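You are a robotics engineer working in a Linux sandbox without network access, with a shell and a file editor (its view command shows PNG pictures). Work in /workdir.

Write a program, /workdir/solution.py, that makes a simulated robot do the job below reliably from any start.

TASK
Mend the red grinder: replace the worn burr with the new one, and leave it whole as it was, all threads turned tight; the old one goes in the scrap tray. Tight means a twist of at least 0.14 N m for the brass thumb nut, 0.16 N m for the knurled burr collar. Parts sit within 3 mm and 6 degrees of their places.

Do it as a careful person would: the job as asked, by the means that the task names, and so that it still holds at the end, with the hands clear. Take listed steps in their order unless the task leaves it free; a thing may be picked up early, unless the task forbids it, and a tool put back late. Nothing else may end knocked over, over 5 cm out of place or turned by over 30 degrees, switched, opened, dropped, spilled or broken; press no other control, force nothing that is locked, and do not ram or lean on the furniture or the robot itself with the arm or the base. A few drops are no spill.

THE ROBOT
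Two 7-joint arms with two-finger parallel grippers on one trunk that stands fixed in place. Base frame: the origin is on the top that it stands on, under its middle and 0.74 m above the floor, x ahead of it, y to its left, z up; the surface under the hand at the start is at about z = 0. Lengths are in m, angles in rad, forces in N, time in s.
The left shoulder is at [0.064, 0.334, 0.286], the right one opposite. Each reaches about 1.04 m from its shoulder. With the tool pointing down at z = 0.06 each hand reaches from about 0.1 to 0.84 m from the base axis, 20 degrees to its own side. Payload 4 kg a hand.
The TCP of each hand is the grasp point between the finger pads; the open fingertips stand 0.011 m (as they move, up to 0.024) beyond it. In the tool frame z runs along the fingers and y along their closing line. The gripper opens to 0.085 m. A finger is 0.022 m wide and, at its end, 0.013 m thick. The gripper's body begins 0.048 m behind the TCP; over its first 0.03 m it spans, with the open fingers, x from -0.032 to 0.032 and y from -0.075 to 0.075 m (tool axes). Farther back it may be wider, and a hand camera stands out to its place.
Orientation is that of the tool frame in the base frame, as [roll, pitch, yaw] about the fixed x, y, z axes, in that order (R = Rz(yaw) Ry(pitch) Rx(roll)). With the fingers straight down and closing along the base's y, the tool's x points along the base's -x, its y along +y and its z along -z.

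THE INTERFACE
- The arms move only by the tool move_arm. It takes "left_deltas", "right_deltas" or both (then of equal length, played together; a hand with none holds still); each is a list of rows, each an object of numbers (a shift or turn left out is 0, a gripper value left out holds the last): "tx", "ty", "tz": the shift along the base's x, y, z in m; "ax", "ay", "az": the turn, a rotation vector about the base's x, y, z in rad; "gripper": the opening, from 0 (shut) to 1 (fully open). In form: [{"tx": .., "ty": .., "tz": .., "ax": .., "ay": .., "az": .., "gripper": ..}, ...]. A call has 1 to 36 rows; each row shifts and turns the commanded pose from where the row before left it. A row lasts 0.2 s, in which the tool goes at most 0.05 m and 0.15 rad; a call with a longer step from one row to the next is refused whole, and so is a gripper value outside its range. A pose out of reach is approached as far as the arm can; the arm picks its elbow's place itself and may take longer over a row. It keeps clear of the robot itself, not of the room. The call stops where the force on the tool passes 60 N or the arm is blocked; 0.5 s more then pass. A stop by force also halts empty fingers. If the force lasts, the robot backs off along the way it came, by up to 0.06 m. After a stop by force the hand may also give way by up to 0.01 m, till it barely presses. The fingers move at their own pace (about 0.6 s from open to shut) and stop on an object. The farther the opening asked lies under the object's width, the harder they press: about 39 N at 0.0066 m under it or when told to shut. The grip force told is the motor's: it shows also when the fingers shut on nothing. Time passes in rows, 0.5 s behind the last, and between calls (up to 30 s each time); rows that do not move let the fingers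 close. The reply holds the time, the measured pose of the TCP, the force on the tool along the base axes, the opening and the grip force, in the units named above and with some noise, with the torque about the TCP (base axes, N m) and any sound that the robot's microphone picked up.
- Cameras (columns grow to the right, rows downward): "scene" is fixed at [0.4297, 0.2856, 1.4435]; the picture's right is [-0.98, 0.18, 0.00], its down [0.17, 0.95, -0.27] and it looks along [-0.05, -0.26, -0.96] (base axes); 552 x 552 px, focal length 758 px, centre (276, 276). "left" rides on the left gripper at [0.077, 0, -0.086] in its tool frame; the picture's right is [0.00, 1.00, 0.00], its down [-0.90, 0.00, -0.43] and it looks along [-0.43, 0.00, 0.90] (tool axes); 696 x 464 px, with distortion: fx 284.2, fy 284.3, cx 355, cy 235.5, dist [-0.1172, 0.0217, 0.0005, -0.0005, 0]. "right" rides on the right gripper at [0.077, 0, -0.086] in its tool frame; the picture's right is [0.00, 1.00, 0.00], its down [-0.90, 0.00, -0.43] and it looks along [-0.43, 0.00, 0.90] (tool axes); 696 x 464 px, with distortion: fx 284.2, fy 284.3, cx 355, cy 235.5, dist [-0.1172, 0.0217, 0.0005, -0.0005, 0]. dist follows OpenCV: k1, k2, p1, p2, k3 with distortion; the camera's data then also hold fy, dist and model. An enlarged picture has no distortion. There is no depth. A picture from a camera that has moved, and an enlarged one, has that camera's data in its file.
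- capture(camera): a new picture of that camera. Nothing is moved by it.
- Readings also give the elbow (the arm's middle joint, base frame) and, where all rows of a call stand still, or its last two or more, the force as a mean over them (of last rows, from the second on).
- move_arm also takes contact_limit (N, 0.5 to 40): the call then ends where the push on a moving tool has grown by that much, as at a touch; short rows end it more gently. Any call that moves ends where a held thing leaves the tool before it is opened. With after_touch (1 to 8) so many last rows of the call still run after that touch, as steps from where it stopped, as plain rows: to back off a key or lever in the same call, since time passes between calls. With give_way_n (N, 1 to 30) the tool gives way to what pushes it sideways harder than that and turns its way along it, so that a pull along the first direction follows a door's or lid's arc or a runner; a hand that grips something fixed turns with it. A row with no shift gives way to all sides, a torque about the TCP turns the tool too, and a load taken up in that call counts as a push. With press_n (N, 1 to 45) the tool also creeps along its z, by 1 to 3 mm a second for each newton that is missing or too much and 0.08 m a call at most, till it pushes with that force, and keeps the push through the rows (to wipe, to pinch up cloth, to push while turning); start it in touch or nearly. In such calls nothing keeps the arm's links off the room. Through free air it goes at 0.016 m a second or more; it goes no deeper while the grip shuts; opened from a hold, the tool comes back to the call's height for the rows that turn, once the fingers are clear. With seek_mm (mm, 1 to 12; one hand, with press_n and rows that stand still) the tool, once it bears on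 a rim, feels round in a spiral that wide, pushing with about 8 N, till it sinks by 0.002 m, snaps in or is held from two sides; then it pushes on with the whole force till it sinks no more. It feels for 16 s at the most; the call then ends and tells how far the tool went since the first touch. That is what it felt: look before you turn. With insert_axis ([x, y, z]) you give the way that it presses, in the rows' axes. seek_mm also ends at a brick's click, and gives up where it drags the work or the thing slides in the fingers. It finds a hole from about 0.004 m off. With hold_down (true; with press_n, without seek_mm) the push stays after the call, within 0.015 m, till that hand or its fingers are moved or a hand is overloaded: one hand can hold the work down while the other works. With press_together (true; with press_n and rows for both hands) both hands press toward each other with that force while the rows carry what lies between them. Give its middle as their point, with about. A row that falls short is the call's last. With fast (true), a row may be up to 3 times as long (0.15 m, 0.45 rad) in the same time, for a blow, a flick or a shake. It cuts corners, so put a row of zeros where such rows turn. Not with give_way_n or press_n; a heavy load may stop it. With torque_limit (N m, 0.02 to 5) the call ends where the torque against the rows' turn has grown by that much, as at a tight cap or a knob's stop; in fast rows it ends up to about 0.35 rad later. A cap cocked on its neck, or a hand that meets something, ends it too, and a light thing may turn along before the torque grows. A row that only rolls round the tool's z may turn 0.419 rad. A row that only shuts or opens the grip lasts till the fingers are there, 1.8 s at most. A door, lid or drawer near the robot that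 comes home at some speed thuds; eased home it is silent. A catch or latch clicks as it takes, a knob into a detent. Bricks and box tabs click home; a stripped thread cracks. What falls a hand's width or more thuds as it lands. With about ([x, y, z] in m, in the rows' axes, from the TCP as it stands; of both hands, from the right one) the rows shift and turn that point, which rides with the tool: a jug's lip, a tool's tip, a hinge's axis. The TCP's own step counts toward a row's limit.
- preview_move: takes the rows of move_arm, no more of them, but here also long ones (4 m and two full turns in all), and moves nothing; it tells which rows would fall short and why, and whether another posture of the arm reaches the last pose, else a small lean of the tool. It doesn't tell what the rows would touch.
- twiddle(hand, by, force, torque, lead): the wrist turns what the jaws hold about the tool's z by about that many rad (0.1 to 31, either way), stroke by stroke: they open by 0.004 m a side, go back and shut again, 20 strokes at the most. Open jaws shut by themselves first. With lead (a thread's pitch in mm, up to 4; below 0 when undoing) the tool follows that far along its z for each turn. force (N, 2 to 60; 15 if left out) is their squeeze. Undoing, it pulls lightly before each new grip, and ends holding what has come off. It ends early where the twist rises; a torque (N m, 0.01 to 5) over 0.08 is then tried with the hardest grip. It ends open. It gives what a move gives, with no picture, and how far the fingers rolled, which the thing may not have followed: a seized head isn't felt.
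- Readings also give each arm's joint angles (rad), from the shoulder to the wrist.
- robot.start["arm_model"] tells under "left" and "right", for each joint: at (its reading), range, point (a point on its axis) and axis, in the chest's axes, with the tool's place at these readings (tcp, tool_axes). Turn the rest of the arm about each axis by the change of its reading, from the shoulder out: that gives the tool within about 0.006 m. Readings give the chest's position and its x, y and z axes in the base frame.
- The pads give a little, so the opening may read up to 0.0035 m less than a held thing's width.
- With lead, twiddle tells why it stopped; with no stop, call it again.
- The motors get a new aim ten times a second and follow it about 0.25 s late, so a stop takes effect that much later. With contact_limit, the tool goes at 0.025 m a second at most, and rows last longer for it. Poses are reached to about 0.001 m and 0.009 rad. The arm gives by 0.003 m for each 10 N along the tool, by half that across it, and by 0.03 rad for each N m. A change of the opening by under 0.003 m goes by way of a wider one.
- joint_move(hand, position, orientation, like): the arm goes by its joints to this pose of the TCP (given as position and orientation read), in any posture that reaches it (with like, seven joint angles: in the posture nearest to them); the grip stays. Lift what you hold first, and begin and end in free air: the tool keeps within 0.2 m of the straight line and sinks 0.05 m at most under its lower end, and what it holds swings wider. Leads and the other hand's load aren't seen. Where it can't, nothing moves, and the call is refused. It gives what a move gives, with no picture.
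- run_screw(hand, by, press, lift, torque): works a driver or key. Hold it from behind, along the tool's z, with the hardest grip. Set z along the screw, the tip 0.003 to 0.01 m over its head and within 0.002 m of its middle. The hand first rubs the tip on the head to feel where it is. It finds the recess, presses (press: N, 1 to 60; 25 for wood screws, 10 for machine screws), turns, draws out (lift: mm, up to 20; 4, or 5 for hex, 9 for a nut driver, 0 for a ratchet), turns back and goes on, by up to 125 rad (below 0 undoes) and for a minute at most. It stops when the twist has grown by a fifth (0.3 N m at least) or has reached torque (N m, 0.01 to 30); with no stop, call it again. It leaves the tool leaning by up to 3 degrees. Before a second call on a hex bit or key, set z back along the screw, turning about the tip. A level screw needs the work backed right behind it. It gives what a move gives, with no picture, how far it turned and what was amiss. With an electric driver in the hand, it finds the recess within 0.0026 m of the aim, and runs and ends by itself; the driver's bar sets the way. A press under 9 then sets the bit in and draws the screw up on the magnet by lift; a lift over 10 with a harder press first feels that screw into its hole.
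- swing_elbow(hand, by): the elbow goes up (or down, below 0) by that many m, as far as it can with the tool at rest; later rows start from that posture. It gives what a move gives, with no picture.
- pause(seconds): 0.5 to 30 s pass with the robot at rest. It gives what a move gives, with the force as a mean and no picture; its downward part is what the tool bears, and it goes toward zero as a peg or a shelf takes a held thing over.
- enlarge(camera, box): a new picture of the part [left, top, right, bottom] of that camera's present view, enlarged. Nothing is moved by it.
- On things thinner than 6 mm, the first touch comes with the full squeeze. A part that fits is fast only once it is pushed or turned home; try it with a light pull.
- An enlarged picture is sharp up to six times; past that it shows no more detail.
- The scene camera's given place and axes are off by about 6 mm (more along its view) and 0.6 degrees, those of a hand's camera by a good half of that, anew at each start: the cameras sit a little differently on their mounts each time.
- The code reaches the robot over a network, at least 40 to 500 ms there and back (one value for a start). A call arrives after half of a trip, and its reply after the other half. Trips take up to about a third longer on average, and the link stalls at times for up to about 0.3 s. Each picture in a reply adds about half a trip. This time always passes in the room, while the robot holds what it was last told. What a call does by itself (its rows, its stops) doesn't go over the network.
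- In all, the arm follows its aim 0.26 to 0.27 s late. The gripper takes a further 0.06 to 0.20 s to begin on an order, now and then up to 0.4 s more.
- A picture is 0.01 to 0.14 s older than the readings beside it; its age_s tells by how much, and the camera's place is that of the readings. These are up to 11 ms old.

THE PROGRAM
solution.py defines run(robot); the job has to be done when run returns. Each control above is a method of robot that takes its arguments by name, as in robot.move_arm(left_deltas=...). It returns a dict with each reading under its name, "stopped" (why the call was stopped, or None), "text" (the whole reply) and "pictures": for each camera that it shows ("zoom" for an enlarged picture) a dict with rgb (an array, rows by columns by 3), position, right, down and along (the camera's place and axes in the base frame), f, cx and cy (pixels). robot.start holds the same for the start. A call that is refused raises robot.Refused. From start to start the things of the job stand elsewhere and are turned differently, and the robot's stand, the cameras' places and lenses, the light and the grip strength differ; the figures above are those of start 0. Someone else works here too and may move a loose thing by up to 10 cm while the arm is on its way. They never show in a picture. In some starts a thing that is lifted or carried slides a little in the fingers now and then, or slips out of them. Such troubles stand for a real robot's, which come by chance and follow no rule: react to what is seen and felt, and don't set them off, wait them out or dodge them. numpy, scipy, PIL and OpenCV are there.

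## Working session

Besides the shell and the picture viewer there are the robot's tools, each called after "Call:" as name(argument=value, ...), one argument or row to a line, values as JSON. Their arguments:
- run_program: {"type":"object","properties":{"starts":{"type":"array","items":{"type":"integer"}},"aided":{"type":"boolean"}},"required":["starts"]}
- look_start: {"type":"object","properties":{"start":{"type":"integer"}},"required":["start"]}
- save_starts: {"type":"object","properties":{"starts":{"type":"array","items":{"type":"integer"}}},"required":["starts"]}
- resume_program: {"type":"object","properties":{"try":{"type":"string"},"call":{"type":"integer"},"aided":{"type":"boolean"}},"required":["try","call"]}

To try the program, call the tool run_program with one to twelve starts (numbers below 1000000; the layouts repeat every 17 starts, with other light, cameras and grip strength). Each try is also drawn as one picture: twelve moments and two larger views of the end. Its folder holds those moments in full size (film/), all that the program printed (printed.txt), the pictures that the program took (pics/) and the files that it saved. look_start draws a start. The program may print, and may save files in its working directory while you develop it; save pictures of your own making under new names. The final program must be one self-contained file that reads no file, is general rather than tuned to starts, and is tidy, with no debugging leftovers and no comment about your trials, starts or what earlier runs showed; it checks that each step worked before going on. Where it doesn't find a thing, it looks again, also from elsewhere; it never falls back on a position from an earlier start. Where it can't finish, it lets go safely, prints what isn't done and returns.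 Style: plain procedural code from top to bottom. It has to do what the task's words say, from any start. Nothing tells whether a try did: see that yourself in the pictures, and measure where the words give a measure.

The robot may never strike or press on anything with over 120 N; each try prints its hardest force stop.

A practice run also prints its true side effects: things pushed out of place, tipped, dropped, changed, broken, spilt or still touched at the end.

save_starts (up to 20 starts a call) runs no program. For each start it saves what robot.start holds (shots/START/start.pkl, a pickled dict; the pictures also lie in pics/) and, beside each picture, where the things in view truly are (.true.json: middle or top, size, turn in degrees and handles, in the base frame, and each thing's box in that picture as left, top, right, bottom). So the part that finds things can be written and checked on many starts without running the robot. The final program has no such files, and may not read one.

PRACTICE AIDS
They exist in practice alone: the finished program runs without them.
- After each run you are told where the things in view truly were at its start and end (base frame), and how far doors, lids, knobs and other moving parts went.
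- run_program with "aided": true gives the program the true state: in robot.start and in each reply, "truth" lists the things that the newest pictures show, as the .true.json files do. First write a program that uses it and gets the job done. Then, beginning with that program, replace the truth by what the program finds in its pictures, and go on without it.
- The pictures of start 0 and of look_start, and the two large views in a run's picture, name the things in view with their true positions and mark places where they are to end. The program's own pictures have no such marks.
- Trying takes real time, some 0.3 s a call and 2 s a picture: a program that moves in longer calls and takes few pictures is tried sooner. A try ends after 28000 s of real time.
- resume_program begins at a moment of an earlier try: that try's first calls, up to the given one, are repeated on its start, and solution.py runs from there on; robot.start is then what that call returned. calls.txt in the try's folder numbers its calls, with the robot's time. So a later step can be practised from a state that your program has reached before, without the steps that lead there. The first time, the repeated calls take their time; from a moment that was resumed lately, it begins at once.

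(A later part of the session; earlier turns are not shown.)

```bash
cd /workdir && sed -n 1,520p main.py
```

```text
"""Replace the worn burr of the red grinder.

The right hand does the work and its camera does the looking. Every part is a solid of
revolution, found by laying its outline over the edges of a picture.

A body is (name, foot, axis): a part, the middle of its underside, and the way to its top.
A pose is (x, y, z, yaw, lean) of the hand; lean turns it about the closing line, camera up.
"""
from itertools import chain

import cv2
import numpy as np
from scipy.spatial.transform import Rotation


class Slipped(Exception):
    """The held part has left the fingers."""


class Stuck(Exception):
    """The job can't go on."""


def describe(profile, rims, ribs=(0, 0), lying=(), waist=(0, 0), seat=0, entry=0, pitch=0, turns=0):
    """A part, from its measures in mm.

    profile: (radius, height) corners of half its section; rims: which corners are sharp;
    ribs, waist: the heights between which it is knurled, and between which it is gripped;
    lying: (tilt in degrees, height of the middle) of the ways it rests on its side;
    seat, entry: the height of its foot when fitted, and where it first meets the grinder;
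    pitch, turns: its thread.
    """
    inside = np.zeros((800, 280), np.uint8)
    cv2.fillPoly(inside, [np.round(np.array(profile) * 4).astype(np.int32)], 1)
    profile = np.array(profile) / 1000
    return dict(profile=profile, rims=rims, inside=cv2.erode(inside, np.ones((5, 5), np.uint8)) > 0,
                radius=profile[:, 0].max(), height=profile[:, 1].max(), lying=lying,
                ribs=np.array(ribs) / 1000, waist=np.array(waist) / 1000, seat=seat / 1000, entry=entry / 1000,
                lead=pitch / 1000 / (2 * np.pi), thread=turns * 2 * np.pi)


BURR = describe([(5.6, 0), (17, 0), (17, 6.5), (10, 24), (4.3, 24), (4.3, 1.3)], [0, 1, 3, 4],
                lying=[(115, 14)], waist=(3, 4), seat=152, entry=186)
PARTS = {
    'grinder': describe([(0, 130), (39.8, 130), (39.8, 140), (23, 140), (23, 149), (20.9, 152), (4, 152),
                         (4, 174), (3, 174), (3, 185), (2.4, 186), (0, 186)], [2, 3, 5, 10]),
    'worn burr': BURR,
    'new burr': BURR,
    'nut': describe([(4.3, 0), (7.9, 0), (7.9, 2), (10.3, 2.9), (10.3, 13.5), (9, 15), (0, 15), (0, 12), (3, 12),
                     (3, 1.3)], [0, 1, 2, 5], ribs=(4, 13), lying=[(90, 10.4), (52, 10)], waist=(7, 9), seat=176,
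                    entry=186, pitch=1, turns=6),
    'collar': describe([(23.5, 0), (29, 0), (30, 1.5), (30, 64.5), (29, 66), (22.5, 66), (22.5, 55), (20.3, 55),
                        (14.1, 35.5), (18.5, 14), (23.5, 14)], [0, 1, 4, 5, 7, 9], ribs=(44, 64), lying=[(90, 30)],
                       waist=(21, 45), seat=140, entry=153, pitch=1.5, turns=2),
    'funnel': describe([(16.9, 0), (19, 0), (20.6, 4), (20.6, 11), (25, 11), (30, 27), (30, 56), (27.7, 56),
                        (27.7, 28), (16.5, 9)], [0, 1, 4, 6, 7], lying=[(90, 30), (73, 29)], waist=(36, 38),
                       seat=195, entry=206),
}
GRINDER_TOP, GRINDER_BASE = 0.140, 0.016
BASE_SIZE, BASE_AHEAD = np.array([0.187, 0.120]), 0.032
TRAY_SIZE, TRAY_RIM, TRAY_FLOOR = np.array([0.130, 0.100]), 0.028, 0.004
TIGHT, TIGHT_ENOUGH = 0.30, 0.22  # N m: the twist aimed at, and the least if the fingers slide first

TRIES = 16
UP = np.array([0.0, 0.0, 1.0])
FULL_OPENING = 0.085
HIGH = 0.33  # the hand passes over everything at this height
SAG = 0.03  # how far a part may have slid down in the fingers unnoticed
LOOKOUT = 0.42
ELBOW_LOW = 0.52
YAW_LOW, YAW_EASY, YAW_HIGH = -4.65, -2.4, -0.55  # the wrist's range, for the hand pointing down
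YAWS = np.linspace(-4.2, -0.6, 13)
LEANS = np.radians([-38, -20, 0, 24, 48])
HOME = np.array([0.38, -0.2, 0.45, -np.pi / 2, 0])
HOME_POSTURE = [0.4, 0.2, 0, 1.4, 0, 1.6, 1.1]
POINTING = np.array([0.665, -0.08, 0.74, -2.74, 1.5])  # as at home, but with the wrist nearly straight
UPPER_ARM, FOREARM, HAND = 0.421, 0.314, 0.31
LEFT_LOOKOUT = np.array([0.3, 0.08, 0.45, -np.pi / 2, 0])
LEFT_REST = np.array([0.27, 0.45, 0.45])
CELL = 0.0025
CELLS = np.dstack(np.meshgrid(np.arange(-0.15, 0.9, CELL), np.arange(-0.8, 0.55, CELL), [0.0], indexing='ij'))

# How far a fit may stray from its guess: shifts along, then turns about x, y, z.
STANDING = np.array([0.003, 0.003, 0.0005, 0.003, 0.003, 0.01])
RESTING = np.array([0.003, 0.003, 0.0005, 0.03, 0.03, 0.3])
PROPPED = np.array([0.005, 0.005, 0.006, 0.3, 0.3, 0.3])
SLIDING = np.array([0.0007, 0.0007, 0.004, 0.04, 0.04, 0.01])
MOUNTING = np.array([0.004, 0.004, 0.006, 0.006, 0.006, 0.006])
# The share of an outline that lies on edges: if there may be something, if it is found, if it is plain.
FAINT, FOUND, PLAIN = 0.25, 0.5, 0.62

arm = {}     # the robot, its last reply, the pose it is aimed at and what it holds
camera = {}  # the hand camera's lens and its place on the hand
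world = {}   # the bodies, the tray, the grinder's heading, the table's map and the grips that failed


# ---------------------------------------------------------------- geometry

def unit(vector):
    return vector / np.maximum(np.linalg.norm(vector, axis=-1, keepdims=True), 1e-9)


def level(angle):
    """The level direction at this angle from x."""
    return np.array([np.cos(angle), np.sin(angle), 0])


def apart(a, b):
    """Distance seen from above."""
    return np.linalg.norm(a[..., :2] - b[..., :2], axis=-1)


def grid(reach, step, heights=(0,)):
    """Shifts that fill a disc, at each of the heights."""
    line = np.arange(-round(reach / step), round(reach / step) + 1) * step
    return np.array([(x, y, z) for x in line for y in line if np.hypot(x, y) < reach * 1.02 for z in heights])


def within(points, centre, angle, size):
    """Which points lie over a rectangle."""
    sides = np.column_stack([level(angle), level(angle + np.pi / 2)])
    return (np.abs((points - centre) @ sides) < size / 2).all(-1)


def middle(body):
    name, foot, axis = body
    return foot + axis * PARTS[name]['height'] / 2


def tilt(body):
    return np.arccos(np.clip(body[2][2], -1, 1))


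def span(body, direction=UP):
    """Where a body begins and ends along a direction."""
    name, foot, axis = body
    radii, heights = PARTS[name]['profile'].T
    centres, bulge = (foot + heights[:, None] * axis) @ direction, radii * np.linalg.norm(np.cross(axis, direction))
    return (centres - bulge).min(), (centres + bulge).max()


def girth(body):
    """The radius of a body seen from above."""
    part = PARTS[body[0]]
    return np.hypot(part['radius'], part['height'] / 2 * np.sin(tilt(body)))


def slanted(angle, heading):
    """The direction at this angle from upright."""
    return np.sin(angle) * level(heading) + np.cos(angle) * UP


def rest_poses(name, point):
    """The ways in which a part can rest on a level surface at this point."""
    part = PARTS[name]
    poses = [(UP, part['height'] / 2), (-UP, part['height'] / 2)]
    poses += [(slanted(np.radians(degrees), heading), height / 1000) for degrees, height in part['lying']
              for heading in np.arange(0, 2 * np.pi, 0.0027 / part['radius'])]
    return [[(name, point + height * UP - axis * part['height'] / 2, axis)] for axis, height in poses]


def propped_poses(name, point):
    """A part turned every way, with its lowest point at the height of this one."""
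    axes = [slanted(np.arccos(1 - i / 110), 2.4 * i) for i in range(220)]
    bodies = [(name, -axis * PARTS[name]['height'] / 2, axis) for axis in axes]
    return [[(name, point + body[1] - span(body)[0] * UP, body[2])] for body in bodies]


def attitude(poses):
    return Rotation.from_euler('yz', np.stack([poses[..., 4] + np.pi, poses[..., 3]], -1))


def raised(pose, by):
    return pose + [0, 0, by, 0, 0]


def fingertip(opening):
    """How far the fingertips stand beyond the TCP."""
    return np.interp(opening, [0.021, 0.034, 0.047, 0.061, 0.085], [0.0243, 0.0232, 0.0217, 0.0187, 0.0107])


# ---------------------------------------------------------------- pictures

def project(picture, points):
    seen = (points - picture['eye']) @ picture['axes']
    plane = seen[..., :2] / np.maximum(seen[..., 2:], 1e-3)
    if 'dist' in picture:
        square = np.minimum((plane ** 2).sum(-1, keepdims=True), 9)
        plane = plane * (1 + picture['dist'][0] * square + picture['dist'][1] * square ** 2)
    return plane * picture['f'] + [picture['cx'], picture['cy']]


def pixel_size(picture, points):
    return (points - picture['eye']) @ picture['axes'][:, 2] / picture['f']


def sample(image, pixels):
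    pixels = pixels.astype(np.float32)
    return cv2.remap(image, pixels[..., 0], pixels[..., 1], cv2.INTER_LINEAR)


def given_axes(picture):
    return np.column_stack([picture['right'], picture['down'], picture['along']])


def placed(picture, mount):
    """The picture with the places of the hand and of the camera, which sits off by mount."""
    axes = given_axes(picture)
    position, tool = picture['position'] - camera['bias'], axes @ camera['axes'].T
    return dict(picture, eye=position + axes @ mount[:3], axes=axes @ Rotation.from_rotvec(mount[3:]).as_matrix(),
                tcp=position - tool @ camera['offset'], tool=tool)


def develop(picture):
    """Add the slopes of the picture and the directions of its edges, as doubled angles."""
    image = cv2.GaussianBlur(picture['rgb'].astype(np.float32), (0, 0), 1.3)
    gx, gy = cv2.Sobel(image, -1, 1, 0, scale=0.125), cv2.Sobel(image, -1, 0, 1, scale=0.125)
    grain = max(2.2 * np.median(np.hypot(gx, gy).max(2)), 0.35)
    edges = cv2.Canny((gx * 100).astype(np.int16), (gy * 100).astype(np.int16), 100 * grain, 160 * grain,
                      L2gradient=True) > 0
    ways = unit(np.dstack([(gx * gx - gy * gy).sum(2), (2 * gx * gy).sum(2)])) * edges[..., None]
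    return dict(placed(picture, camera['mount']), gx=gx, gy=gy, grain=grain, ways=ways.astype(np.float32),
                opening=arm['reply']['right_opening'])


def capture():
    return develop(arm['robot'].capture(camera='right')['pictures']['right'])


def zoom(point, radius):
    """An enlarged picture of the ball about this point."""
    view = dict(camera['lens'], eye=arm['at'] + arm['tool'].apply(camera['offset']),
                axes=arm['tool'].as_matrix() @ camera['axes'])
    size = np.array(view['rgb'].shape[1::-1])
    half = np.clip(1.1 * radius / pixel_size(view, point), size[1] / 12, size[1] / 2)
    centre = np.clip(project(view, point), half, size - half)
    box = [int(corner) for corner in (*(centre - half), *(centre + half))]
    return develop(arm['robot'].enlarge(camera='right', box=box)['pictures']['zoom'])


def in_view(picture, points):
    """Which points are in the picture and not behind the gripper."""
    pixels = project(picture, points)
    seen = ((pixels > 2) & (pixels < np.array(picture['rgb'].shape[1::-1]) - 3)).all(-1)
    eye = (picture['eye'] - picture['tcp']) @ picture['tool']
    rays = (points - picture['eye']) @ picture['tool']
    for plane in (0.013, 0, -0.013):
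        part = (eye[0] - plane) / np.maximum(-rays[..., 0], 1e-6)
        out = np.abs(eye[1] + part * rays[..., 1]) - picture['opening'] / 2
        depth = eye[2] + part * rays[..., 2]
        finger = ((depth < fingertip(picture['opening']) + 0.002) & (out > -0.001)
                  & (out < 0.016 + np.maximum(0, 0.005 - depth)))
        seen &= ~((part < 1) & (finger | (depth < -0.028)))
    return seen


# ---------------------------------------------------------------- fitting outlines to edges

def hidden(points, eye, bodies):
    """Which points have one of the bodies between them and the eye."""
    rays = points[:, None] + unit(eye - points)[:, None] * np.arange(0.001, 0.13, 0.0012)[:, None]
    blocked = np.zeros(len(points), bool)
    for name, foot, axis in bodies:
        height = (rays - foot) @ axis
        radius = np.sqrt(np.abs(((rays - foot) ** 2).sum(-1) - height ** 2))
        row, column = np.clip(height * 4000 + 0.5, 0, 799), np.clip(radius * 4000 + 0.5, 0, 279)
        blocked |= (PARTS[name]['inside'][row.astype(int), column.astype(int)] & (height > 0)).any(1)
    return blocked


def outline(picture, bodies, others=()):
    """Points and tangents along the rims, contours and ribs of the bodies, as far as they show."""
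    points, tangents = [], []
    for name, foot, axis in bodies:
        part = PARTS[name]
        step = 0.001 + part['radius'] / 25
        eye_height = (picture['eye'] - foot) @ axis
        toward = picture['eye'] - foot - eye_height * axis
        eye_radius, toward = np.linalg.norm(toward), unit(toward)
        across = np.cross(axis, toward)
        faces = np.roll(part['profile'], -1, 0) - part['profile']
        for i, (radius, height) in enumerate(part['profile']):
            angles = np.linspace(0, 2 * np.pi, int(2 * np.pi * radius / step), endpoint=False)
            below, above = [rise * (eye_radius * np.cos(angles) - radius) > flare * (eye_height - height)
                            for flare, rise in (faces[i - 1], faces[i])]
            convex = faces[i - 1, 0] * faces[i, 1] > faces[i - 1, 1] * faces[i, 0]
            angles = angles[below | above if i in part['rims'] else (below ^ above) & convex][:, None]
            points.append(foot + height * axis + radius * (np.cos(angles) * toward + np.sin(angles) * across))
            tangents.append(np.cos(angles) * across - np.sin(angles) * toward)
            flare, rise = faces[i]
            grazing = (radius + flare / rise * (eye_height - height)) / eye_radius if rise > step else 1
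            for side in (-1, 1) if abs(grazing) < 1 else ():
                out = grazing * toward + side * np.sqrt(1 - grazing ** 2) * across
                line, count = rise * axis + flare * out, int(rise / step)
                points.append(foot + height * axis + radius * out + np.outer((np.arange(count) + 0.5) / count, line))
                tangents.append(np.tile(unit(line), (count, 1)))
        for angle in (-0.7, -0.35, 0, 0.35, 0.7) if eye_radius > abs(eye_height) else ():
            heights = np.arange(*part['ribs'], step)[:, None]
            points.append(foot + heights * axis + part['radius'] * (np.cos(angle) * toward + np.sin(angle) * across))
            tangents.append(np.tile(axis, (len(heights), 1)))
    points, tangents = np.vstack(points), np.vstack(tangents)
    seen = in_view(picture, points) & ~hidden(points, picture['eye'], [*bodies, *others])
    return points[seen], tangents[seen]


def normals(picture, points, tangents):
    return unit(project(picture, points + 1e-4 * tangents) - project(picture, points))[:, ::-1] * [1, -1]


def spread(picture, point, tolerance):
    """The directions of the edges, widened by a tolerance in metres at this point."""
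    width = max(1.0, tolerance / pixel_size(picture, point))
    field = cv2.GaussianBlur(picture['ways'], (0, 0), width) * (2.5 * width)
    return (field / np.maximum(np.linalg.norm(field, axis=2, keepdims=True), 1)).astype(np.float32)


def agreement(pictures, fields, bodies, others, shifts):
    """For each shift, the share of the outline that runs along edges; and the outline's length."""
    total, count = np.zeros(len(shifts)), 0
    for picture, field in zip(pictures, fields):
        points, tangents = outline(picture, bodies, others)
        if len(points) >= 20:
            thin = 1 + int(len(points) * np.sqrt(len(shifts)) / 4000)
            x, y = normals(picture, points[::thin], tangents[::thin]).T
            edges = sample(field, project(picture, points[::thin] + shifts[:, None]))
            total += len(points) * (edges * np.column_stack([x * x - y * y, 2 * x * y])).sum(2).mean(1)
            count += len(points)
    return total / max(count, 1), count


def unexplained(picture, bodies):
    """The picture without the edges that these bodies account for."""
    kept = np.ones(picture['rgb'].shape[:2], np.uint8)
    for point in outline(picture, bodies)[0] if bodies else ():
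        cv2.circle(kept, np.round(project(picture, point)).astype(int).tolist(),
                   int(1 + 0.001 / pixel_size(picture, point)), 0, -1)
    return dict(picture, ways=picture['ways'] * kept[..., None])


def trace(picture, points, tangents, reach):
    """The outline's points that have an edge within reach, with that edge's pixel and normal."""
    pixels, normal = project(picture, points), normals(picture, points, tangents)
    reach = max(2.5, reach / pixel_size(picture, points[0]))
    steps = np.linspace(-reach, reach, 41)
    lines = pixels[:, None] + normal[:, None] * steps[:, None]
    gx, gy = sample(picture['gx'], lines), sample(picture['gy'], lines)
    x, y = normal.T[..., None, None]
    across, along = np.linalg.norm(gx * x + gy * y, axis=2), np.linalg.norm(gy * x - gx * y, axis=2)
    peaks = (across >= np.roll(across, 1, 1)) & (across >= np.roll(across, -1, 1))
    peaks &= (across > 1.5 * picture['grain']) & (across > 2 * along) & (np.abs(steps) < reach)
    merit = peaks * np.sqrt(across) * np.exp(-1.5 * (steps / reach) ** 2)
    found = merit.max(1) > 0
    return points[found], (pixels + normal * steps[merit.argmax(1)][:, None])[found], normal[found]


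def misses(picture, points, pixels, normal):
    """How far, in metres, the points lie from their edges."""
    return ((project(picture, points) - pixels) * normal).sum(1) * pixel_size(picture, points)


def adjust(misses_of, unknowns, slack, rounds=6):
    """Robust least squares, with each unknown expected within its slack of zero."""
    for _ in range(rounds):
        miss = misses_of(unknowns)
        slope = np.column_stack([(misses_of(unknowns + 1e-5 * one) - miss) / 1e-5 for one in np.eye(len(slack))])
        weight = 1 / (1 + (miss / 0.0003) ** 2) / 0.0008 ** 2
        unknowns = unknowns - np.linalg.solve(slope.T @ (weight[:, None] * slope) + np.diag(slack ** -2),
                                              slope.T @ (weight * miss) + unknowns / slack ** 2)
    return unknowns


def refine(pictures, bodies, others, slack, reach):
    """Shift and turn the bodies, as one, until their outline lies on the edges."""
    pivot, motion, moved = middle(bodies[0]), np.zeros(6), bodies

    def carried(arms, by):
        return Rotation.from_rotvec(by[3:]).apply(arms) + pivot + by[:3]

    def misses_of(by):
        return np.concatenate([misses(picture, carried(arms, by), *edges) for picture, arms, edges in views])

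    for reach in np.linspace(reach, 0.0006, 3 + int(reach / 0.0006)):
        views = []
        for picture in pictures:
            points, tangents = outline(picture, moved, others)
            points, *edges = trace(picture, points, tangents, reach) if len(points) >= 20 else [[]]
            if len(points) >= 10:
                views.append((picture, Rotation.from_rotvec(-motion[3:]).apply(points - pivot - motion[:3]), edges))
        if not views:
            break
        motion = adjust(misses_of, motion, slack)
        moved = [(name, carried(foot - pivot, motion), Rotation.from_rotvec(motion[3:]).apply(axis))
                 for name, foot, axis in bodies]
    return moved


def best_fit(pictures, guesses, others, slack, reach, heights):
    """Shift each guess about, refine the likeliest; give the merit, bodies and score of the best."""
    step = np.clip(reach / 10, 0.0008, 0.003)
    shifts, point = grid(reach, step, heights), middle(guesses[0][0])
    fields, rough = [spread(picture, point, 0.55 * step) for picture in pictures], []
    for bodies in guesses:
        scores, length = agreement(pictures, fields, bodies, others if reach < 0.015 else (), shifts)
        shifted = [(name, foot + shifts[scores.argmax()], axis) for name, foot, axis in bodies]
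        rough.append(((scores.max() - 0.2) * np.sqrt(length), shifted))
    fields, fine = [spread(picture, point, 0.0004) for picture in pictures], []
    for _, bodies in sorted(rough, key=lambda entry: -entry[0])[:8]:
        bodies = refine(pictures, bodies, others, slack, max(step, 0.0012))
        (score,), length = agreement(pictures, fields, bodies, others, np.zeros((1, 3)))
        fine.append(((score - 0.2) * np.sqrt(length), bodies, score))
    return max(fine, key=lambda entry: entry[0])


def locate(pictures, guesses, others, slack, reach, heights=(0,)):
    """Fit the guesses (lists of bodies) within reach of their place; give the best and its score.

    Where a wide search leaves doubt, every guess is tried again, more finely, where the best one lay.
    """
    fits = [best_fit(pictures, guesses, others, slack, reach, heights)]
    _, (first, *_), score = fits[0]
    if reach > 0.01 and FAINT < score < 0.75:
        shift = (middle(first) - middle(guesses[0][0])) * [1, 1, 0]
        guesses = [[(name, foot + shift, axis) for name, foot, axis in bodies] for bodies in guesses]
        fits.append(best_fit(pictures, guesses, others, slack, 0.005, heights))
    return max(fits, key=lambda entry: entry[0])[1:]


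# ---------------------------------------------------------------- colours and the table from above

def tints(rgb):
    """Brightness, redness and yellowness on a log scale, so that light only adds to them."""
    red, green, blue = np.moveaxis(np.log(rgb + 3.0), -1, 0)
    return np.stack([(red + green + blue) / 3, red - green, green - blue], -1).astype(np.float32)


def overhead(picture, height):
    """The tints at this height over each cell, measured from the table's, and which cells show."""
    points = CELLS + height * UP
    seen = in_view(picture, points)
    tint = sample(tints(cv2.GaussianBlur(picture['rgb'].astype(np.float32), (0, 0), 1)), project(picture, points))
    table = seen & world['table']
    table_tint = np.median(tint[table if table.any() else seen], 0)
    world.setdefault('tint', table_tint)
    return tint - table_tint, seen


def right_colour(picture, body):
    """Tell brass, rust and the grey metals apart, allowing for glints and reflections."""
    points = outline(picture, [body])[0]
    if not len(points):
        return False
    inner = project(picture, (points + points.mean(0)) / 2)[None]
    _, red, yellow = np.percentile(tints(sample(picture['rgb'], inner)[0]) - world['tint'], (25, 75), axis=0).T
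    return yellow[1] > 0.5 if body[0] == 'nut' else red[1] > 0.4 if body[0] == 'worn burr' else red[0] < 0.35


def disc(radius):
    size = 2 * int(radius / CELL) + 1
    return cv2.getStructuringElement(cv2.MORPH_ELLIPSE, (size, size))


def morph(mask, operation, radius):
    return cv2.morphologyEx(mask.astype(np.uint8), operation, disc(radius)) > 0


def patches(mask, least_area):
    """The connected parts of a mask, largest first."""
    _, labels, stats, _ = cv2.connectedComponentsWithStats(mask.astype(np.uint8))
    areas = stats[:, cv2.CC_STAT_AREA] * CELL ** 2
    return [labels == i for i in np.argsort(-areas) if i and areas[i] > least_area]


def texture(tint):
    """For each cell the strength of an edge there, its direction, and whether it is bare table."""
    gx, gy = [cv2.Sobel(tint[..., 0], -1, *order, scale=0.125) for order in ((1, 0), (0, 1))]
    strength = np.clip((np.hypot(gx, gy) - 0.012) / 0.03, 0, 1)
    bare = (np.abs(cv2.blur(tint[..., 2] - tint[..., 1], (3, 3))) < 0.04) & (strength < 0.5) & (tint[..., 0] > -0.7)
    return strength, strength[..., None] * unit(np.dstack([gx * gx - gy * gy, 2 * gx * gy])), bare


def bare_table(picture):
    tint, seen = overhead(picture, 0)
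    bare = morph(seen & texture(tint)[2], cv2.MORPH_OPEN, 0.012)
    return np.any([np.zeros_like(bare), *patches(bare, 0.03)], axis=0)


def peaks(merit, blur, spacing, least):
    """The points of the table where a map of merit peaks, the highest first."""
    merit = merit * morph(world['table'], cv2.MORPH_DILATE, 0.03)
    merit = cv2.GaussianBlur(merit.astype(np.float32), (0, 0), blur / CELL)
    tops = (merit == cv2.dilate(merit, disc(spacing))) & (merit > least)
    return CELLS[tops][np.argsort(-merit[tops])]


def likely_places(picture, name):
    """Points of the table with something of this part's size on them, the likeliest first."""
    radius = 1.25 * PARTS[name]['radius'] + 0.004
    tint, seen = overhead(picture, PARTS[name]['height'] / 2)
    strength, ways, bare = texture(tint)
    inner = disc(radius).astype(np.float32)
    ring = disc(radius + 0.02).astype(np.float32)
    ring -= np.pad(inner, (len(ring) - len(inner)) // 2)

    def mean(image, window):
        return cv2.filter2D(image.astype(np.float32), -1, window / window.sum())

    curved = mean(strength * seen, inner) - np.linalg.norm(mean(ways * seen[..., None], inner), axis=2)
    return peaks(np.sqrt(np.maximum(curved, 0)) * mean(bare & seen, ring) ** 2 * seen, 0.15 * radius, radius, 0.08)


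def new_edges(before, now, height):
    """For each cell, the edge that is new since an earlier picture, and whether both show it freely."""
    covered = np.zeros(now['rgb'].shape[:2], np.uint8)
    for body in world['bodies'].values():
        pixels = project(now, outline(now, [body])[0]).astype(np.int32)
        if len(pixels):
            cv2.fillConvexPoly(covered, cv2.convexHull(pixels), 1)
    (old, seen_before), (new, seen_now) = overhead(before, height), overhead(now, height)
    free = morph(seen_before & seen_now & (sample(covered, project(now, CELLS + height * UP)) == 0),
                 cv2.MORPH_ERODE, 0.01)
```

```bash
cd /workdir && sed -n 520,1010p main.py
```

```text
                 cv2.MORPH_ERODE, 0.01)
    return free * np.maximum(texture(new)[0] - cv2.dilate(texture(old)[0], disc(0.005)), 0), free


def see_tray(picture):
    """Note the yellow tray's place, if the picture shows it whole."""
    yellow = [seen & (tint[..., 2] > 0.6) & (tint[..., 1] < 0.7)
              for tint, seen in (overhead(picture, height) for height in (TRAY_FLOOR, TRAY_RIM))]
    for patch in patches(np.all(yellow, axis=0), 0.006):
        centre, size, degrees = cv2.minAreaRect(CELLS[patch][:, :2].astype(np.float32))
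        if (np.abs(np.sort(size)[::-1] - TRAY_SIZE) < 0.015).all():
            world['tray'] = (np.r_[centre, 0], np.radians(degrees + 90 * (size[1] > size[0])))
            return True
    return False


# ---------------------------------------------------------------- what stands where

def grinder_axis():
    return world['bodies']['grinder'][1]


def base_middle():
    return grinder_axis() + BASE_AHEAD * level(world['heading'])


def on_axis(body):
    return apart(body[1], grinder_axis()) < 0.006 and body[1][2] > 0.13 and tilt(body) < 0.3


def stack():
    """The grinder and the parts that are on it."""
    return [body for name, body in world['bodies'].items() if name == 'grinder' or on_axis(body)]


def stack_top():
    return max(span(body)[1] for body in stack())


def in_tray(point):
    return 'tray' in world and within(point, *world['tray'], TRAY_SIZE)


def floor_at(point):
    """The point of the table, the tray or the grinder's base under this one."""
    on_base = within(point, base_middle(), world['heading'], BASE_SIZE)
    return np.r_[point[:2], GRINDER_BASE if on_base else TRAY_FLOOR if in_tray(point) else 0]


def floors_near(point, reach):
    """The heights, measured from this point, of the floors within reach of it."""
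    return np.unique([floor_at(point + shift)[2] for shift in grid(reach, reach / 4)]) - point[2]


def obstacles(without=None):
    """Everything in the hand's way, as upright cylinders: x, y, radius, top."""
    found = [(*middle(body)[:2], girth(body), span(body)[1])
             for name, body in world['bodies'].items() if name not in ('grinder', without)]
    if 'heading' in world:
        ahead, beside = level(world['heading']), level(world['heading'] + np.pi / 2)
        spindle_top = PARTS['grinder']['height']
        pieces = [(0, 0, 0.004, spindle_top), (0, 0, 0.023, BURR['seat']), (0.07, 0, 0.015, 0.11)]
        pieces += [(a, b, 0.03, GRINDER_TOP) for a in (-0.02, 0.02) for b in (-0.022, 0.022)]
        pieces += [(a, b, 0.03, GRINDER_BASE) for a in np.linspace(-0.032, 0.096, 5) for b in (-0.03, 0.03)]
        found += [(*(grinder_axis() + a * ahead + b * beside)[:2], radius, top) for a, b, radius, top in pieces]
    if 'tray' in world:
        centre, angle = world['tray']
        long, short = TRAY_SIZE[0] / 2 * level(angle), TRAY_SIZE[1] / 2 * level(angle + np.pi / 2)
        found += [(*(centre + side * a + along * b)[:2], 0.003, TRAY_RIM) for a, b in ((long, short), (short, long))
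                  for side in (-1, 1) for along in np.linspace(-1, 1, 9)]
    return np.array(found + world['clutter']).reshape(-1, 4)


def hand_shape(poses, openings):
    """The hand and what it holds at each pose, as upright cylinders: x, y, radius, bottom."""
    rigid = [(0, 0, -0.09, 0.045), (0.083, 0, -0.098, 0.022), (0.05, 0, -0.1, 0.02), (-0.04, 0, -0.105, 0.025)]
    rigid += [(0, 0, z, 0.05) for z in (-0.16, -0.22, -0.28, -0.33)]
    shapes = []
    for pose, tool, opening in zip(poses, attitude(poses).as_matrix(), np.broadcast_to(openings, len(poses))):
        pad, tip = opening / 2, fingertip(opening)
        half = [(0.005, pad + 0.006, tip - 0.007, 0.007), (-0.005, pad + 0.006, tip - 0.007, 0.007),
                (0, pad + 0.009, tip - 0.026, 0.011), (0, pad + 0.016, -0.025, 0.02), (0, 0.052, -0.06, 0.025),
                (0.06, 0.03, -0.145, 0.028)]
        balls = np.vstack([rigid, half, np.multiply(half, [1, -1, 1, 1])])
        centres = pose[:3] + balls[:, :3] @ tool.T
        shapes.append(np.column_stack([centres[:, :2], balls[:, 3], centres[:, 2] - balls[:, 3]]))
        if arm['held']:
            body = held_body(pose[:3], tool)
            shapes[-1] = np.vstack([shapes[-1], (*middle(body)[:2], girth(body), span(body)[0] - SAG)])
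    return np.array(shapes)


def gaps(poses, opening, without=None):
    """Sideways and upward gaps, for each pose, piece of the hand and obstacle."""
    hand, things = hand_shape(poses, opening)[:, :, None].astype(np.float32), obstacles(without).astype(np.float32)
    return apart(hand, things) - hand[..., 2] - things[:, 2], hand[..., 3] - things[:, 3]


def rise_needed(poses, opening):
    """How far each pose has to be raised for the hand to be well clear of everything."""
    sideways, upward = gaps(poses, opening)
    return np.where(sideways < 0.02, 0.015 - upward, 0).max((1, 2), initial=0)


def crowding(poses, opening, without=None):
    """For each pose, how hemmed in the hand is, and its narrowest gap."""
    room = np.maximum(*gaps(poses, opening, without)).min(2, initial=1)
    return np.linalg.norm(np.maximum(0.03 - room, 0), axis=1), room.min(1)


# ---------------------------------------------------------------- moving the arm

def flip_risk(poses):
    """How near each pose comes to a straight wrist, where the wrist may flip over."""
    fingers = attitude(poses).apply(UP)
    way = poses[:, :3] - HAND * fingers - arm['shoulder']
    length, outward = np.linalg.norm(way, axis=1), unit(way * [1, 1, 0])
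    corner = np.arccos(np.clip((length ** 2 + FOREARM ** 2 - UPPER_ARM ** 2) / (2 * length * FOREARM), -1, 1))
    bend = np.arccos(-way[:, 2] / length) - corner - np.arctan2((fingers * outward).sum(1), -fingers[:, 2])
    return np.clip(0.3 - bend, 0, 0.4)


def flipped():
    return abs(arm['reply']['right_joint angles'][4]) > 1.8


def note(reply):
    arm.update(reply=reply, at=np.array(reply['right_position']),
               tool=Rotation.from_euler('xyz', reply['right_orientation']))


def aim(position, tool):
    """Record where the arm is aimed. The wrist's two rolling joints tell which whole turn the yaw is in."""
    closing, fingers = tool.apply([[0, 1, 0], [0, 0, 1]])
    yaw = np.arctan2(-closing[0], closing[1])
    yaw += 2 * np.pi * round((sum(arm['reply']['right_joint angles'][4::2]) - 2.2 - yaw) / (2 * np.pi))
    arm.update(aim=np.r_[position, yaw, np.arctan2(-fingers @ level(yaw), -fingers[2])], aim_tool=tool)


def row(shift=(0, 0, 0), turn=(0, 0, 0)):
    return dict(zip(('tx', 'ty', 'tz', 'ax', 'ay', 'az'), map(float, (*shift, *turn))))


def send(rows, **options):
    """Play rows; true if they ran to their end and the hand arrived."""
    note(arm['robot'].move_arm(right_deltas=rows, **options))
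    position, tool = arm['aim'][:3], arm['aim_tool']
    for one in rows:
        position = position + [one.get(key, 0) for key in ('tx', 'ty', 'tz')]
        tool = Rotation.from_rotvec([one.get(key, 0) for key in ('ax', 'ay', 'az')]) * tool
    arrived = (not arm['reply']['stopped'] and 'press_n' not in options
               and np.linalg.norm(position - arm['at']) < 0.015 and (tool * arm['tool'].inv()).magnitude() < 0.15)
    aim(*((position, tool) if arrived else (arm['at'], arm['tool'])))
    if arm['held'] and arm['reply']['right_opening'] < PARTS[arm['held'][0]]['radius']:
        world['lost'], arm['held'] = arm['at'], None
        raise Slipped
    return arrived


def rows_through(poses, step, turn_step=0.14):
    rows, last, last_tool = [], arm['aim'], arm['aim_tool']
    for pose in poses:
        count = 1 + int(max(np.linalg.norm((pose - last)[:3]) / step, np.linalg.norm((pose - last)[3:]) / turn_step))
        for between in np.linspace(last, pose, count + 1)[1:]:
            tool = attitude(between)
            turn = (tool * last_tool.inv()).as_rotvec()
            pieces = 1 + int(np.linalg.norm(turn) / (1.05 * turn_step))
            rows += [row((between - last)[:3] / pieces, turn / pieces)] * pieces
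            last, last_tool = between, tool
    return rows


def raise_elbow():
    note(arm['robot'].swing_elbow(hand='right', by=0.2))


def move(*poses, step=0.045, **options):
    """Go through the poses. A leaning hand draws the elbow down, so it goes in short stages."""
    rows = rows_through(poses, step)
    stage = 5 if not options and any(abs(pose[4]) > 0.1 for pose in (arm['aim'], *poses)) else 36
    for i in range(0, len(rows), stage):
        if not send(rows[i:i + stage], **options):
            return False
        if not options and arm['reply']['right_elbow'][2] < ELBOW_LOW:
            raise_elbow()
    return True


def feel(pose, step=0.005, limit=6):
    """Go to a pose slowly; false if the hand touched something first."""
    return move(pose, step=step, contact_limit=limit)


def settle(pose, tolerance=0.0006):
    """Take out what the give in the joints leaves of the way."""
    for _ in range(4):
        error = pose[:3] - arm['at']
        touching = np.linalg.norm(arm['reply']['right_force']) > 8
        if touching or np.linalg.norm(error * [1, 1, 0.6]) < tolerance or np.linalg.norm(error) > 0.015:
            return
        send([row(0.7 * error), {}])
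        arm['aim'][:3] -= 0.7 * error


def set_opening(opening):
    send([dict(gripper=float(min(opening / FULL_OPENING, 1))), {}])


def level_over(height):
    """The present pose without its lean, and at least this high."""
    return np.r_[arm['aim'][:2], max(arm['aim'][2], height), arm['aim'][3], 0]


def reachable(pose):
    rows = rows_through([level_over(0.2), np.r_[pose[:2], max(pose[2], 0.2), pose[3:]], pose], 0.2, 0.6)
    return 'fall short' not in arm['robot'].preview_move(right_deltas=rows)['text']


def go_up():
    """Take the hand straight up, clear of everything, rolling it back if the wrist is near its stop."""
    if arm['aim'][2] < HIGH + 0.02:
        roll = arm['reply']['right_joint angles'][6]
        move(arm['aim'] + [0, 0, 0.05, np.clip(roll, -2.7, 2.7) - roll, 0])
        move(level_over(HIGH + 0.07))


def by_joints(pose, posture):
    note(arm['robot'].joint_move(hand='right', position=pose[:3].tolist(), like=posture,
                                 orientation=attitude(pose).as_euler('xyz').tolist()))
    aim(arm['at'], arm['tool'])


def go_home():
    """Rise, and bring the arm into a posture that leaves the wrist free to roll both ways.

    A flipped wrist can only be turned back while it is nearly straight.
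    """
    go_up()
    try:
        if flipped():
            by_joints(POINTING, arm['reply']['right_joint angles'])
            raise_elbow()
            by_joints(POINTING, HOME_POSTURE)
        by_joints(HOME, HOME_POSTURE)
    except arm['robot'].Refused:
        move(HOME)


def travel(pose, without=None):
    """Go to a pose, no higher than it takes to pass over everything; false if it is out of reach."""
    for attempt in range(2):
        if attempt or flipped() and abs(arm['aim'][4]) < 0.1:
            go_home()
        start, opening = arm['aim'], arm['reply']['right_opening']
        count = 2 + int(max(apart(pose, start) / 0.035, np.linalg.norm((pose - start)[3:]) / 0.135))
        path = np.linspace(start, pose, count)
        if apart(pose, start) > 0.015 or np.linalg.norm((pose - start)[3:]) > 0.15:
            lowest = hand_shape(path, opening)[..., 3].min(1) + SAG * bool(arm['held'])
            rise = np.maximum(rise_needed(path, opening), 0.075 - lowest)
            ramps = path[:, 2] + rise - 0.04 * np.abs(np.arange(count) - np.arange(count)[:, None])
            path[:, 2] = ramps.max(1)
        narrow = crowding(pose[None], opening, without)[1][0] < 0.008
        if move(*path) and feel(pose) if narrow else move(*path, pose):
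            settle(pose, 0.002)
            return True
    return False


def go(pose, without=None):
    if not travel(pose, without):
        raise Stuck(f'the hand could not get to {np.round(pose[:3], 2)}')


# ---------------------------------------------------------------- finding things

def viewpoints(near):
    """Poses high over the table from which all of it can be seen, the nearest first."""
    spots = CELLS[::80, ::80][world['table'][::80, ::80]]
    spots = spots[(np.abs(apart(spots, arm['shoulder']) - 0.47) < 0.25) & (spots[:, 0] > 0.15)]
    spots = [near, near, *spots[np.argsort(apart(spots, near))]]
    return [np.r_[spot[:2], HIGH + 0.03, (-3.9, -0.9)[i % 2], 0] for i, spot in enumerate(spots)]


def near_views(point, radius):
    """Two poses within reach from which the camera sees a ball from close by and from different sides."""
    poses = np.array([np.r_[(point + aside * level(yaw))[:2], point[2] + 0.12, yaw, 0]
                      for aside in (0, 0.08) for yaw in YAWS])
    poses[:, 2] += rise_needed(poses, FULL_OPENING)
    eyes, things = poses[:, :3] + attitude(poses).apply(camera['offset']), obstacles()
    rays = np.linspace(point, eyes, 12)[2:, :, None]
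    blocked = (apart(rays, things) < things[:, 2] + radius / 2) & (rays[..., 2] < things[:, 3])
    cost = poses[:, 2] + apart(poses, point) + 0.03 * blocked.any(2).sum(0) + 0.002 * np.abs(poses[:, 3] - YAW_EASY)
    yaws = []
    for pose in poses[np.argsort(cost)]:
        if len(yaws) < 2 and all(abs(pose[3] - yaw) > 1.4 for yaw in yaws) and reachable(pose):
            yaws.append(pose[3])
            yield pose


def put_stack_at(point):
    for name, foot, axis in stack():
        world['bodies'][name] = (name, np.r_[point[:2], foot[2]], axis)


def see_axis(reach):
    """Measure the grinder's axis from where the hand is; true if it was within reach."""
    picture = zoom(grinder_axis() + (GRINDER_TOP + stack_top()) / 2 * UP, 0.05 + reach)
    held = [held_body(picture['tcp'], picture['tool'])] if arm['held'] else []
    bodies, score = locate([picture], [stack()], held, STANDING if camera['mount'].any() else MOUNTING, reach)
    if score > 0.4:
        put_stack_at(bodies[0][1])
    return score > 0.4


def find_grinder():
    """Look over the table for red things until one of them is the grinder."""
    for pose in [HOME, *viewpoints(HOME[:3])[2:]]:
        if not travel(np.r_[pose[:2], HOME[2], pose[3:]]):
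            continue
        tint, seen = overhead(capture(), 0.11)
        red = morph(seen & (tint[..., 1] > 0.45) & (tint[..., 2] < 0.4), cv2.MORPH_CLOSE, 0.04)
        for patch in patches(red, 0.001)[:3]:
            put_stack_at(CELLS[patch].mean(0))
            if see_axis(0.06):
                return
    raise Stuck('the grinder was not found')


def over_grinder(height, yaw):
    """Bring the hand over the grinder and measure its axis anew; false if a held part hangs askew."""
    for _ in range(4):
        go(np.r_[grinder_axis()[:2], height, yaw, 0])
        if arm['held'] and not see_held():
            return False
        if not see_axis(0.01):
            find_grinder()
        elif apart(arm['at'], grinder_axis()) < 0.006:
            return True
    raise Stuck('the grinder does not show clearly')


def calibrate():
    """Find how the camera sits on the hand, from several views of the grinder; true if they agree."""
    views, places, readings = [], [], []
    world['lookouts'] = []
    for yaw, height, aside in ((-0.8, LOOKOUT, 0), (-0.8, 0.285, 0), (-2.35, 0.3, 0.05), (-2.35, LOOKOUT, 0),
                               (-3.9, 0.285, 0), (-3.9, LOOKOUT, 0)):
        go(np.r_[(grinder_axis() + aside * level(yaw + np.pi / 2))[:2], height, yaw, 0])
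        send([{}])
        picture = zoom(grinder_axis() + 0.22 * UP, 0.065)
        places.append(np.hstack([arm['tool'].as_matrix(), np.eye(3)[:, :2]]))
        readings.append(picture['position'] - arm['at'])
        bodies, score = locate([picture], [stack()], [], MOUNTING, 0.025, np.arange(-0.012, 0.013, 0.003))
        if score > FOUND:
            points, pixels, normal = trace(picture, *outline(picture, bodies), 0.0006)
            upright = Rotation.align_vectors(UP, bodies[0][2])[0]
            views.append((picture, upright.apply(points - bodies[0][1]), pixels, normal))
        if height == LOOKOUT:
            world['lookouts'].append((arm['aim'], capture()))
    if len(views) < 4:
        return False
    fit = np.linalg.lstsq(np.vstack(places), np.concatenate(readings), rcond=None)[0]
    camera.update(offset=fit[:3], bias=np.r_[fit[3:], 0])

    def misses_of(unknowns):
        foot = grinder_axis() + np.r_[unknowns[6:], 0]
        return np.concatenate([misses(placed(picture, unknowns[:6]), foot + points, pixels, normal)
                               for picture, points, pixels, normal in views])

    fit = adjust(misses_of, np.zeros(8), np.r_[MOUNTING, 0.01, 0.01], rounds=25)
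    if np.median(np.abs(misses_of(fit))) > 0.0003:
        return False
    camera['mount'] = fit[:6]
    world['lookouts'] = [(pose, placed(picture, fit[:6])) for pose, picture in world['lookouts']]
    put_stack_at(grinder_axis() + np.r_[fit[6:], 0])
    return True


def map_table(pictures):
    """Note the table, the grinder's heading, and as clutter all else that stands on the table."""
    table = np.any([bare_table(picture) for picture in pictures], axis=0)
    covered = cv2.distanceTransform((~table).astype(np.uint8), cv2.DIST_L2, 3).clip(0, 0.015 / CELL)
    near = apart(CELLS, grinder_axis()) < 0.15
    world['heading'] = max(np.radians(np.arange(0, 360, 3)), key=lambda heading: covered[near][
        within(CELLS[near], grinder_axis() + BASE_AHEAD * level(heading), heading, BASE_SIZE)].sum())
    hull = np.zeros(table.shape, np.uint8)
    cv2.fillConvexPoly(hull, cv2.convexHull(cv2.findNonZero(table.astype(np.uint8))), 1)
    known = within(CELLS, base_middle(), world['heading'], BASE_SIZE + 0.06)
    known |= within(CELLS, *world['tray'], TRAY_SIZE + 0.05) | (apart(CELLS, world['bodies']['new burr'][1]) < 0.045)
    world.update(table=table | known & (hull > 0), top=hull)
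    clutter = morph(morph(hull, cv2.MORPH_ERODE, 0.02) & ~world['table'], cv2.MORPH_OPEN, 0.005)
    fringe = CELLS[clutter & ~morph(clutter, cv2.MORPH_ERODE, 0.003)]
    world['clutter'] = [(x, y, 0.005, 0.28) for x, y in np.unique(np.round(fringe[:, :2] / 0.015), axis=0) * 0.015]


def find_tray(near):
    for pose in viewpoints(near):
        if travel(pose) and see_tray(capture()):
            return
    raise Stuck('the scrap tray was not found')


def neighbours(point):
    return [body for body in world['bodies'].values() if apart(body[1], point) < 0.15]


def close_up(name, point, reach):
    """An enlarged picture of a part that may rest near this point, without the edges of known parts."""
    part = PARTS[name]
    picture = zoom(point + part['height'] / 2 * UP, reach + np.hypot(part['radius'], part['height'] / 2))
    return unexplained(picture, neighbours(point))


def examine(name, point, reach):
    """Go and look for a part near a point of the table; from two sides unless it plainly stands there."""
    radius, others = PARTS[name]['radius'], neighbours(point)
    pictures, guesses, floors, score = [], rest_poses(name, point), floors_near(point, reach + radius), 0
    for pose in near_views(point + radius * UP, radius):
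        if travel(pose):
            pictures.append(close_up(name, point, reach))
            (body,), score = locate(pictures, guesses, others, RESTING, reach, floors)
            if score < FAINT or score > PLAIN and tilt(body) < 0.07 and len(floors) == 1:
                break
            guesses.append([body])
    if len(pictures) > 1 and score < PLAIN:
        (propped,), better = locate(pictures, propped_poses(name, point), others, PROPPED, reach,
                                    np.arange(floors.min(), floors.max() + 0.013, 0.006))
        if better > max(score + 0.1, FOUND):
            body, score = propped, better
    return body if score > FOUND and any(right_colour(picture, body) for picture in pictures) else None


def examine_axis(name):
    """Look from over the grinder; give the part if it is on the axis."""
    part = PARTS[name]
    guess = (name, grinder_axis() + part['seat'] * UP, UP)
    picture = zoom(middle(guess) + 0.015 * UP, part['radius'] + 0.025)
    (body,), score = locate([picture], [[guess]], stack(), SLIDING, 0.002, np.arange(-0.002, 0.036, 0.001))
    return body if score > FOUND and right_colour(picture, body) else None


def examine_top(name):
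    """Look from two sides for a part that lies anyhow on top of the grinder."""
    point, pictures = grinder_axis() + max(GRINDER_TOP - 0.003, stack_top() - 0.05) * UP, []
    for yaw in sorted((-3.4, -1.4), key=lambda yaw: abs(yaw - arm['aim'][3])):
        go(np.r_[point[:2], stack_top() + PARTS[name]['height'] + 0.06, yaw, 0])
        pictures.append(close_up(name, point + 0.02 * UP, 0.045))
    (body,), score = locate(pictures, propped_poses(name, point), stack(), PROPPED, 0.042, np.arange(0, 0.052, 0.006))
    return body if score > FOUND + 0.05 and any(right_colour(picture, body) for picture in pictures) else None


def changed_places(name):
    """Go back to the lookouts; give the points of the table where something new has appeared."""
    radius, edges, views = PARTS[name]['radius'], np.zeros(CELLS.shape[:2]), np.zeros(CELLS.shape[:2])
    set_opening(FULL_OPENING)
    for pose, before in world['lookouts']:
        if travel(pose):
            now = capture()
            see_tray(now)
            new, free = new_edges(before, now, 0.6 * radius)
            edges, views = edges + new, views + free
    return peaks(edges / np.maximum(views, 1), 0.7 * radius, 2 * radius, 0.1)


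def glimpses(name, poses):
    """The bodies that look like this part from each of these high poses."""
    reach = 0.012 + PARTS[name]['radius']
    for pose in poses:
        for point in likely_places(capture(), name)[:4] if travel(pose) else ():
            picture = close_up(name, point, reach)
            (body,), score = locate([picture], rest_poses(name, point), neighbours(point), RESTING, reach)
            if score > FOUND and right_colour(picture, body):
                yield body


def search(name):
    """Look for a lost part: on the grinder, where the table has changed, in the nooks, and then all over."""
    body = apart(world['lost'], grinder_axis()) < 0.12 and examine_top(name)
    if body:
        return body
    reach = 0.015 + PARTS[name]['radius']
    places = [(point, reach) for point in changed_places(name)[:7]]
    nooks = [grinder_axis() + 0.08 * level(world['heading'] + turn) for turn in np.radians(np.arange(0, 360, 72))]
    places += [(point, 0.052) for point in sorted([world['tray'][0], *nooks], key=lambda p: apart(p, world['lost']))]
    glimpsed = ((middle(body), 0.02) for body in glimpses(name, viewpoints(world['lost'])))
    for point, reach in chain(places, glimpsed):
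        body = examine(name, floor_at(point), reach)
        if body:
            return body
    raise Stuck(f'the {name} was not found')
```

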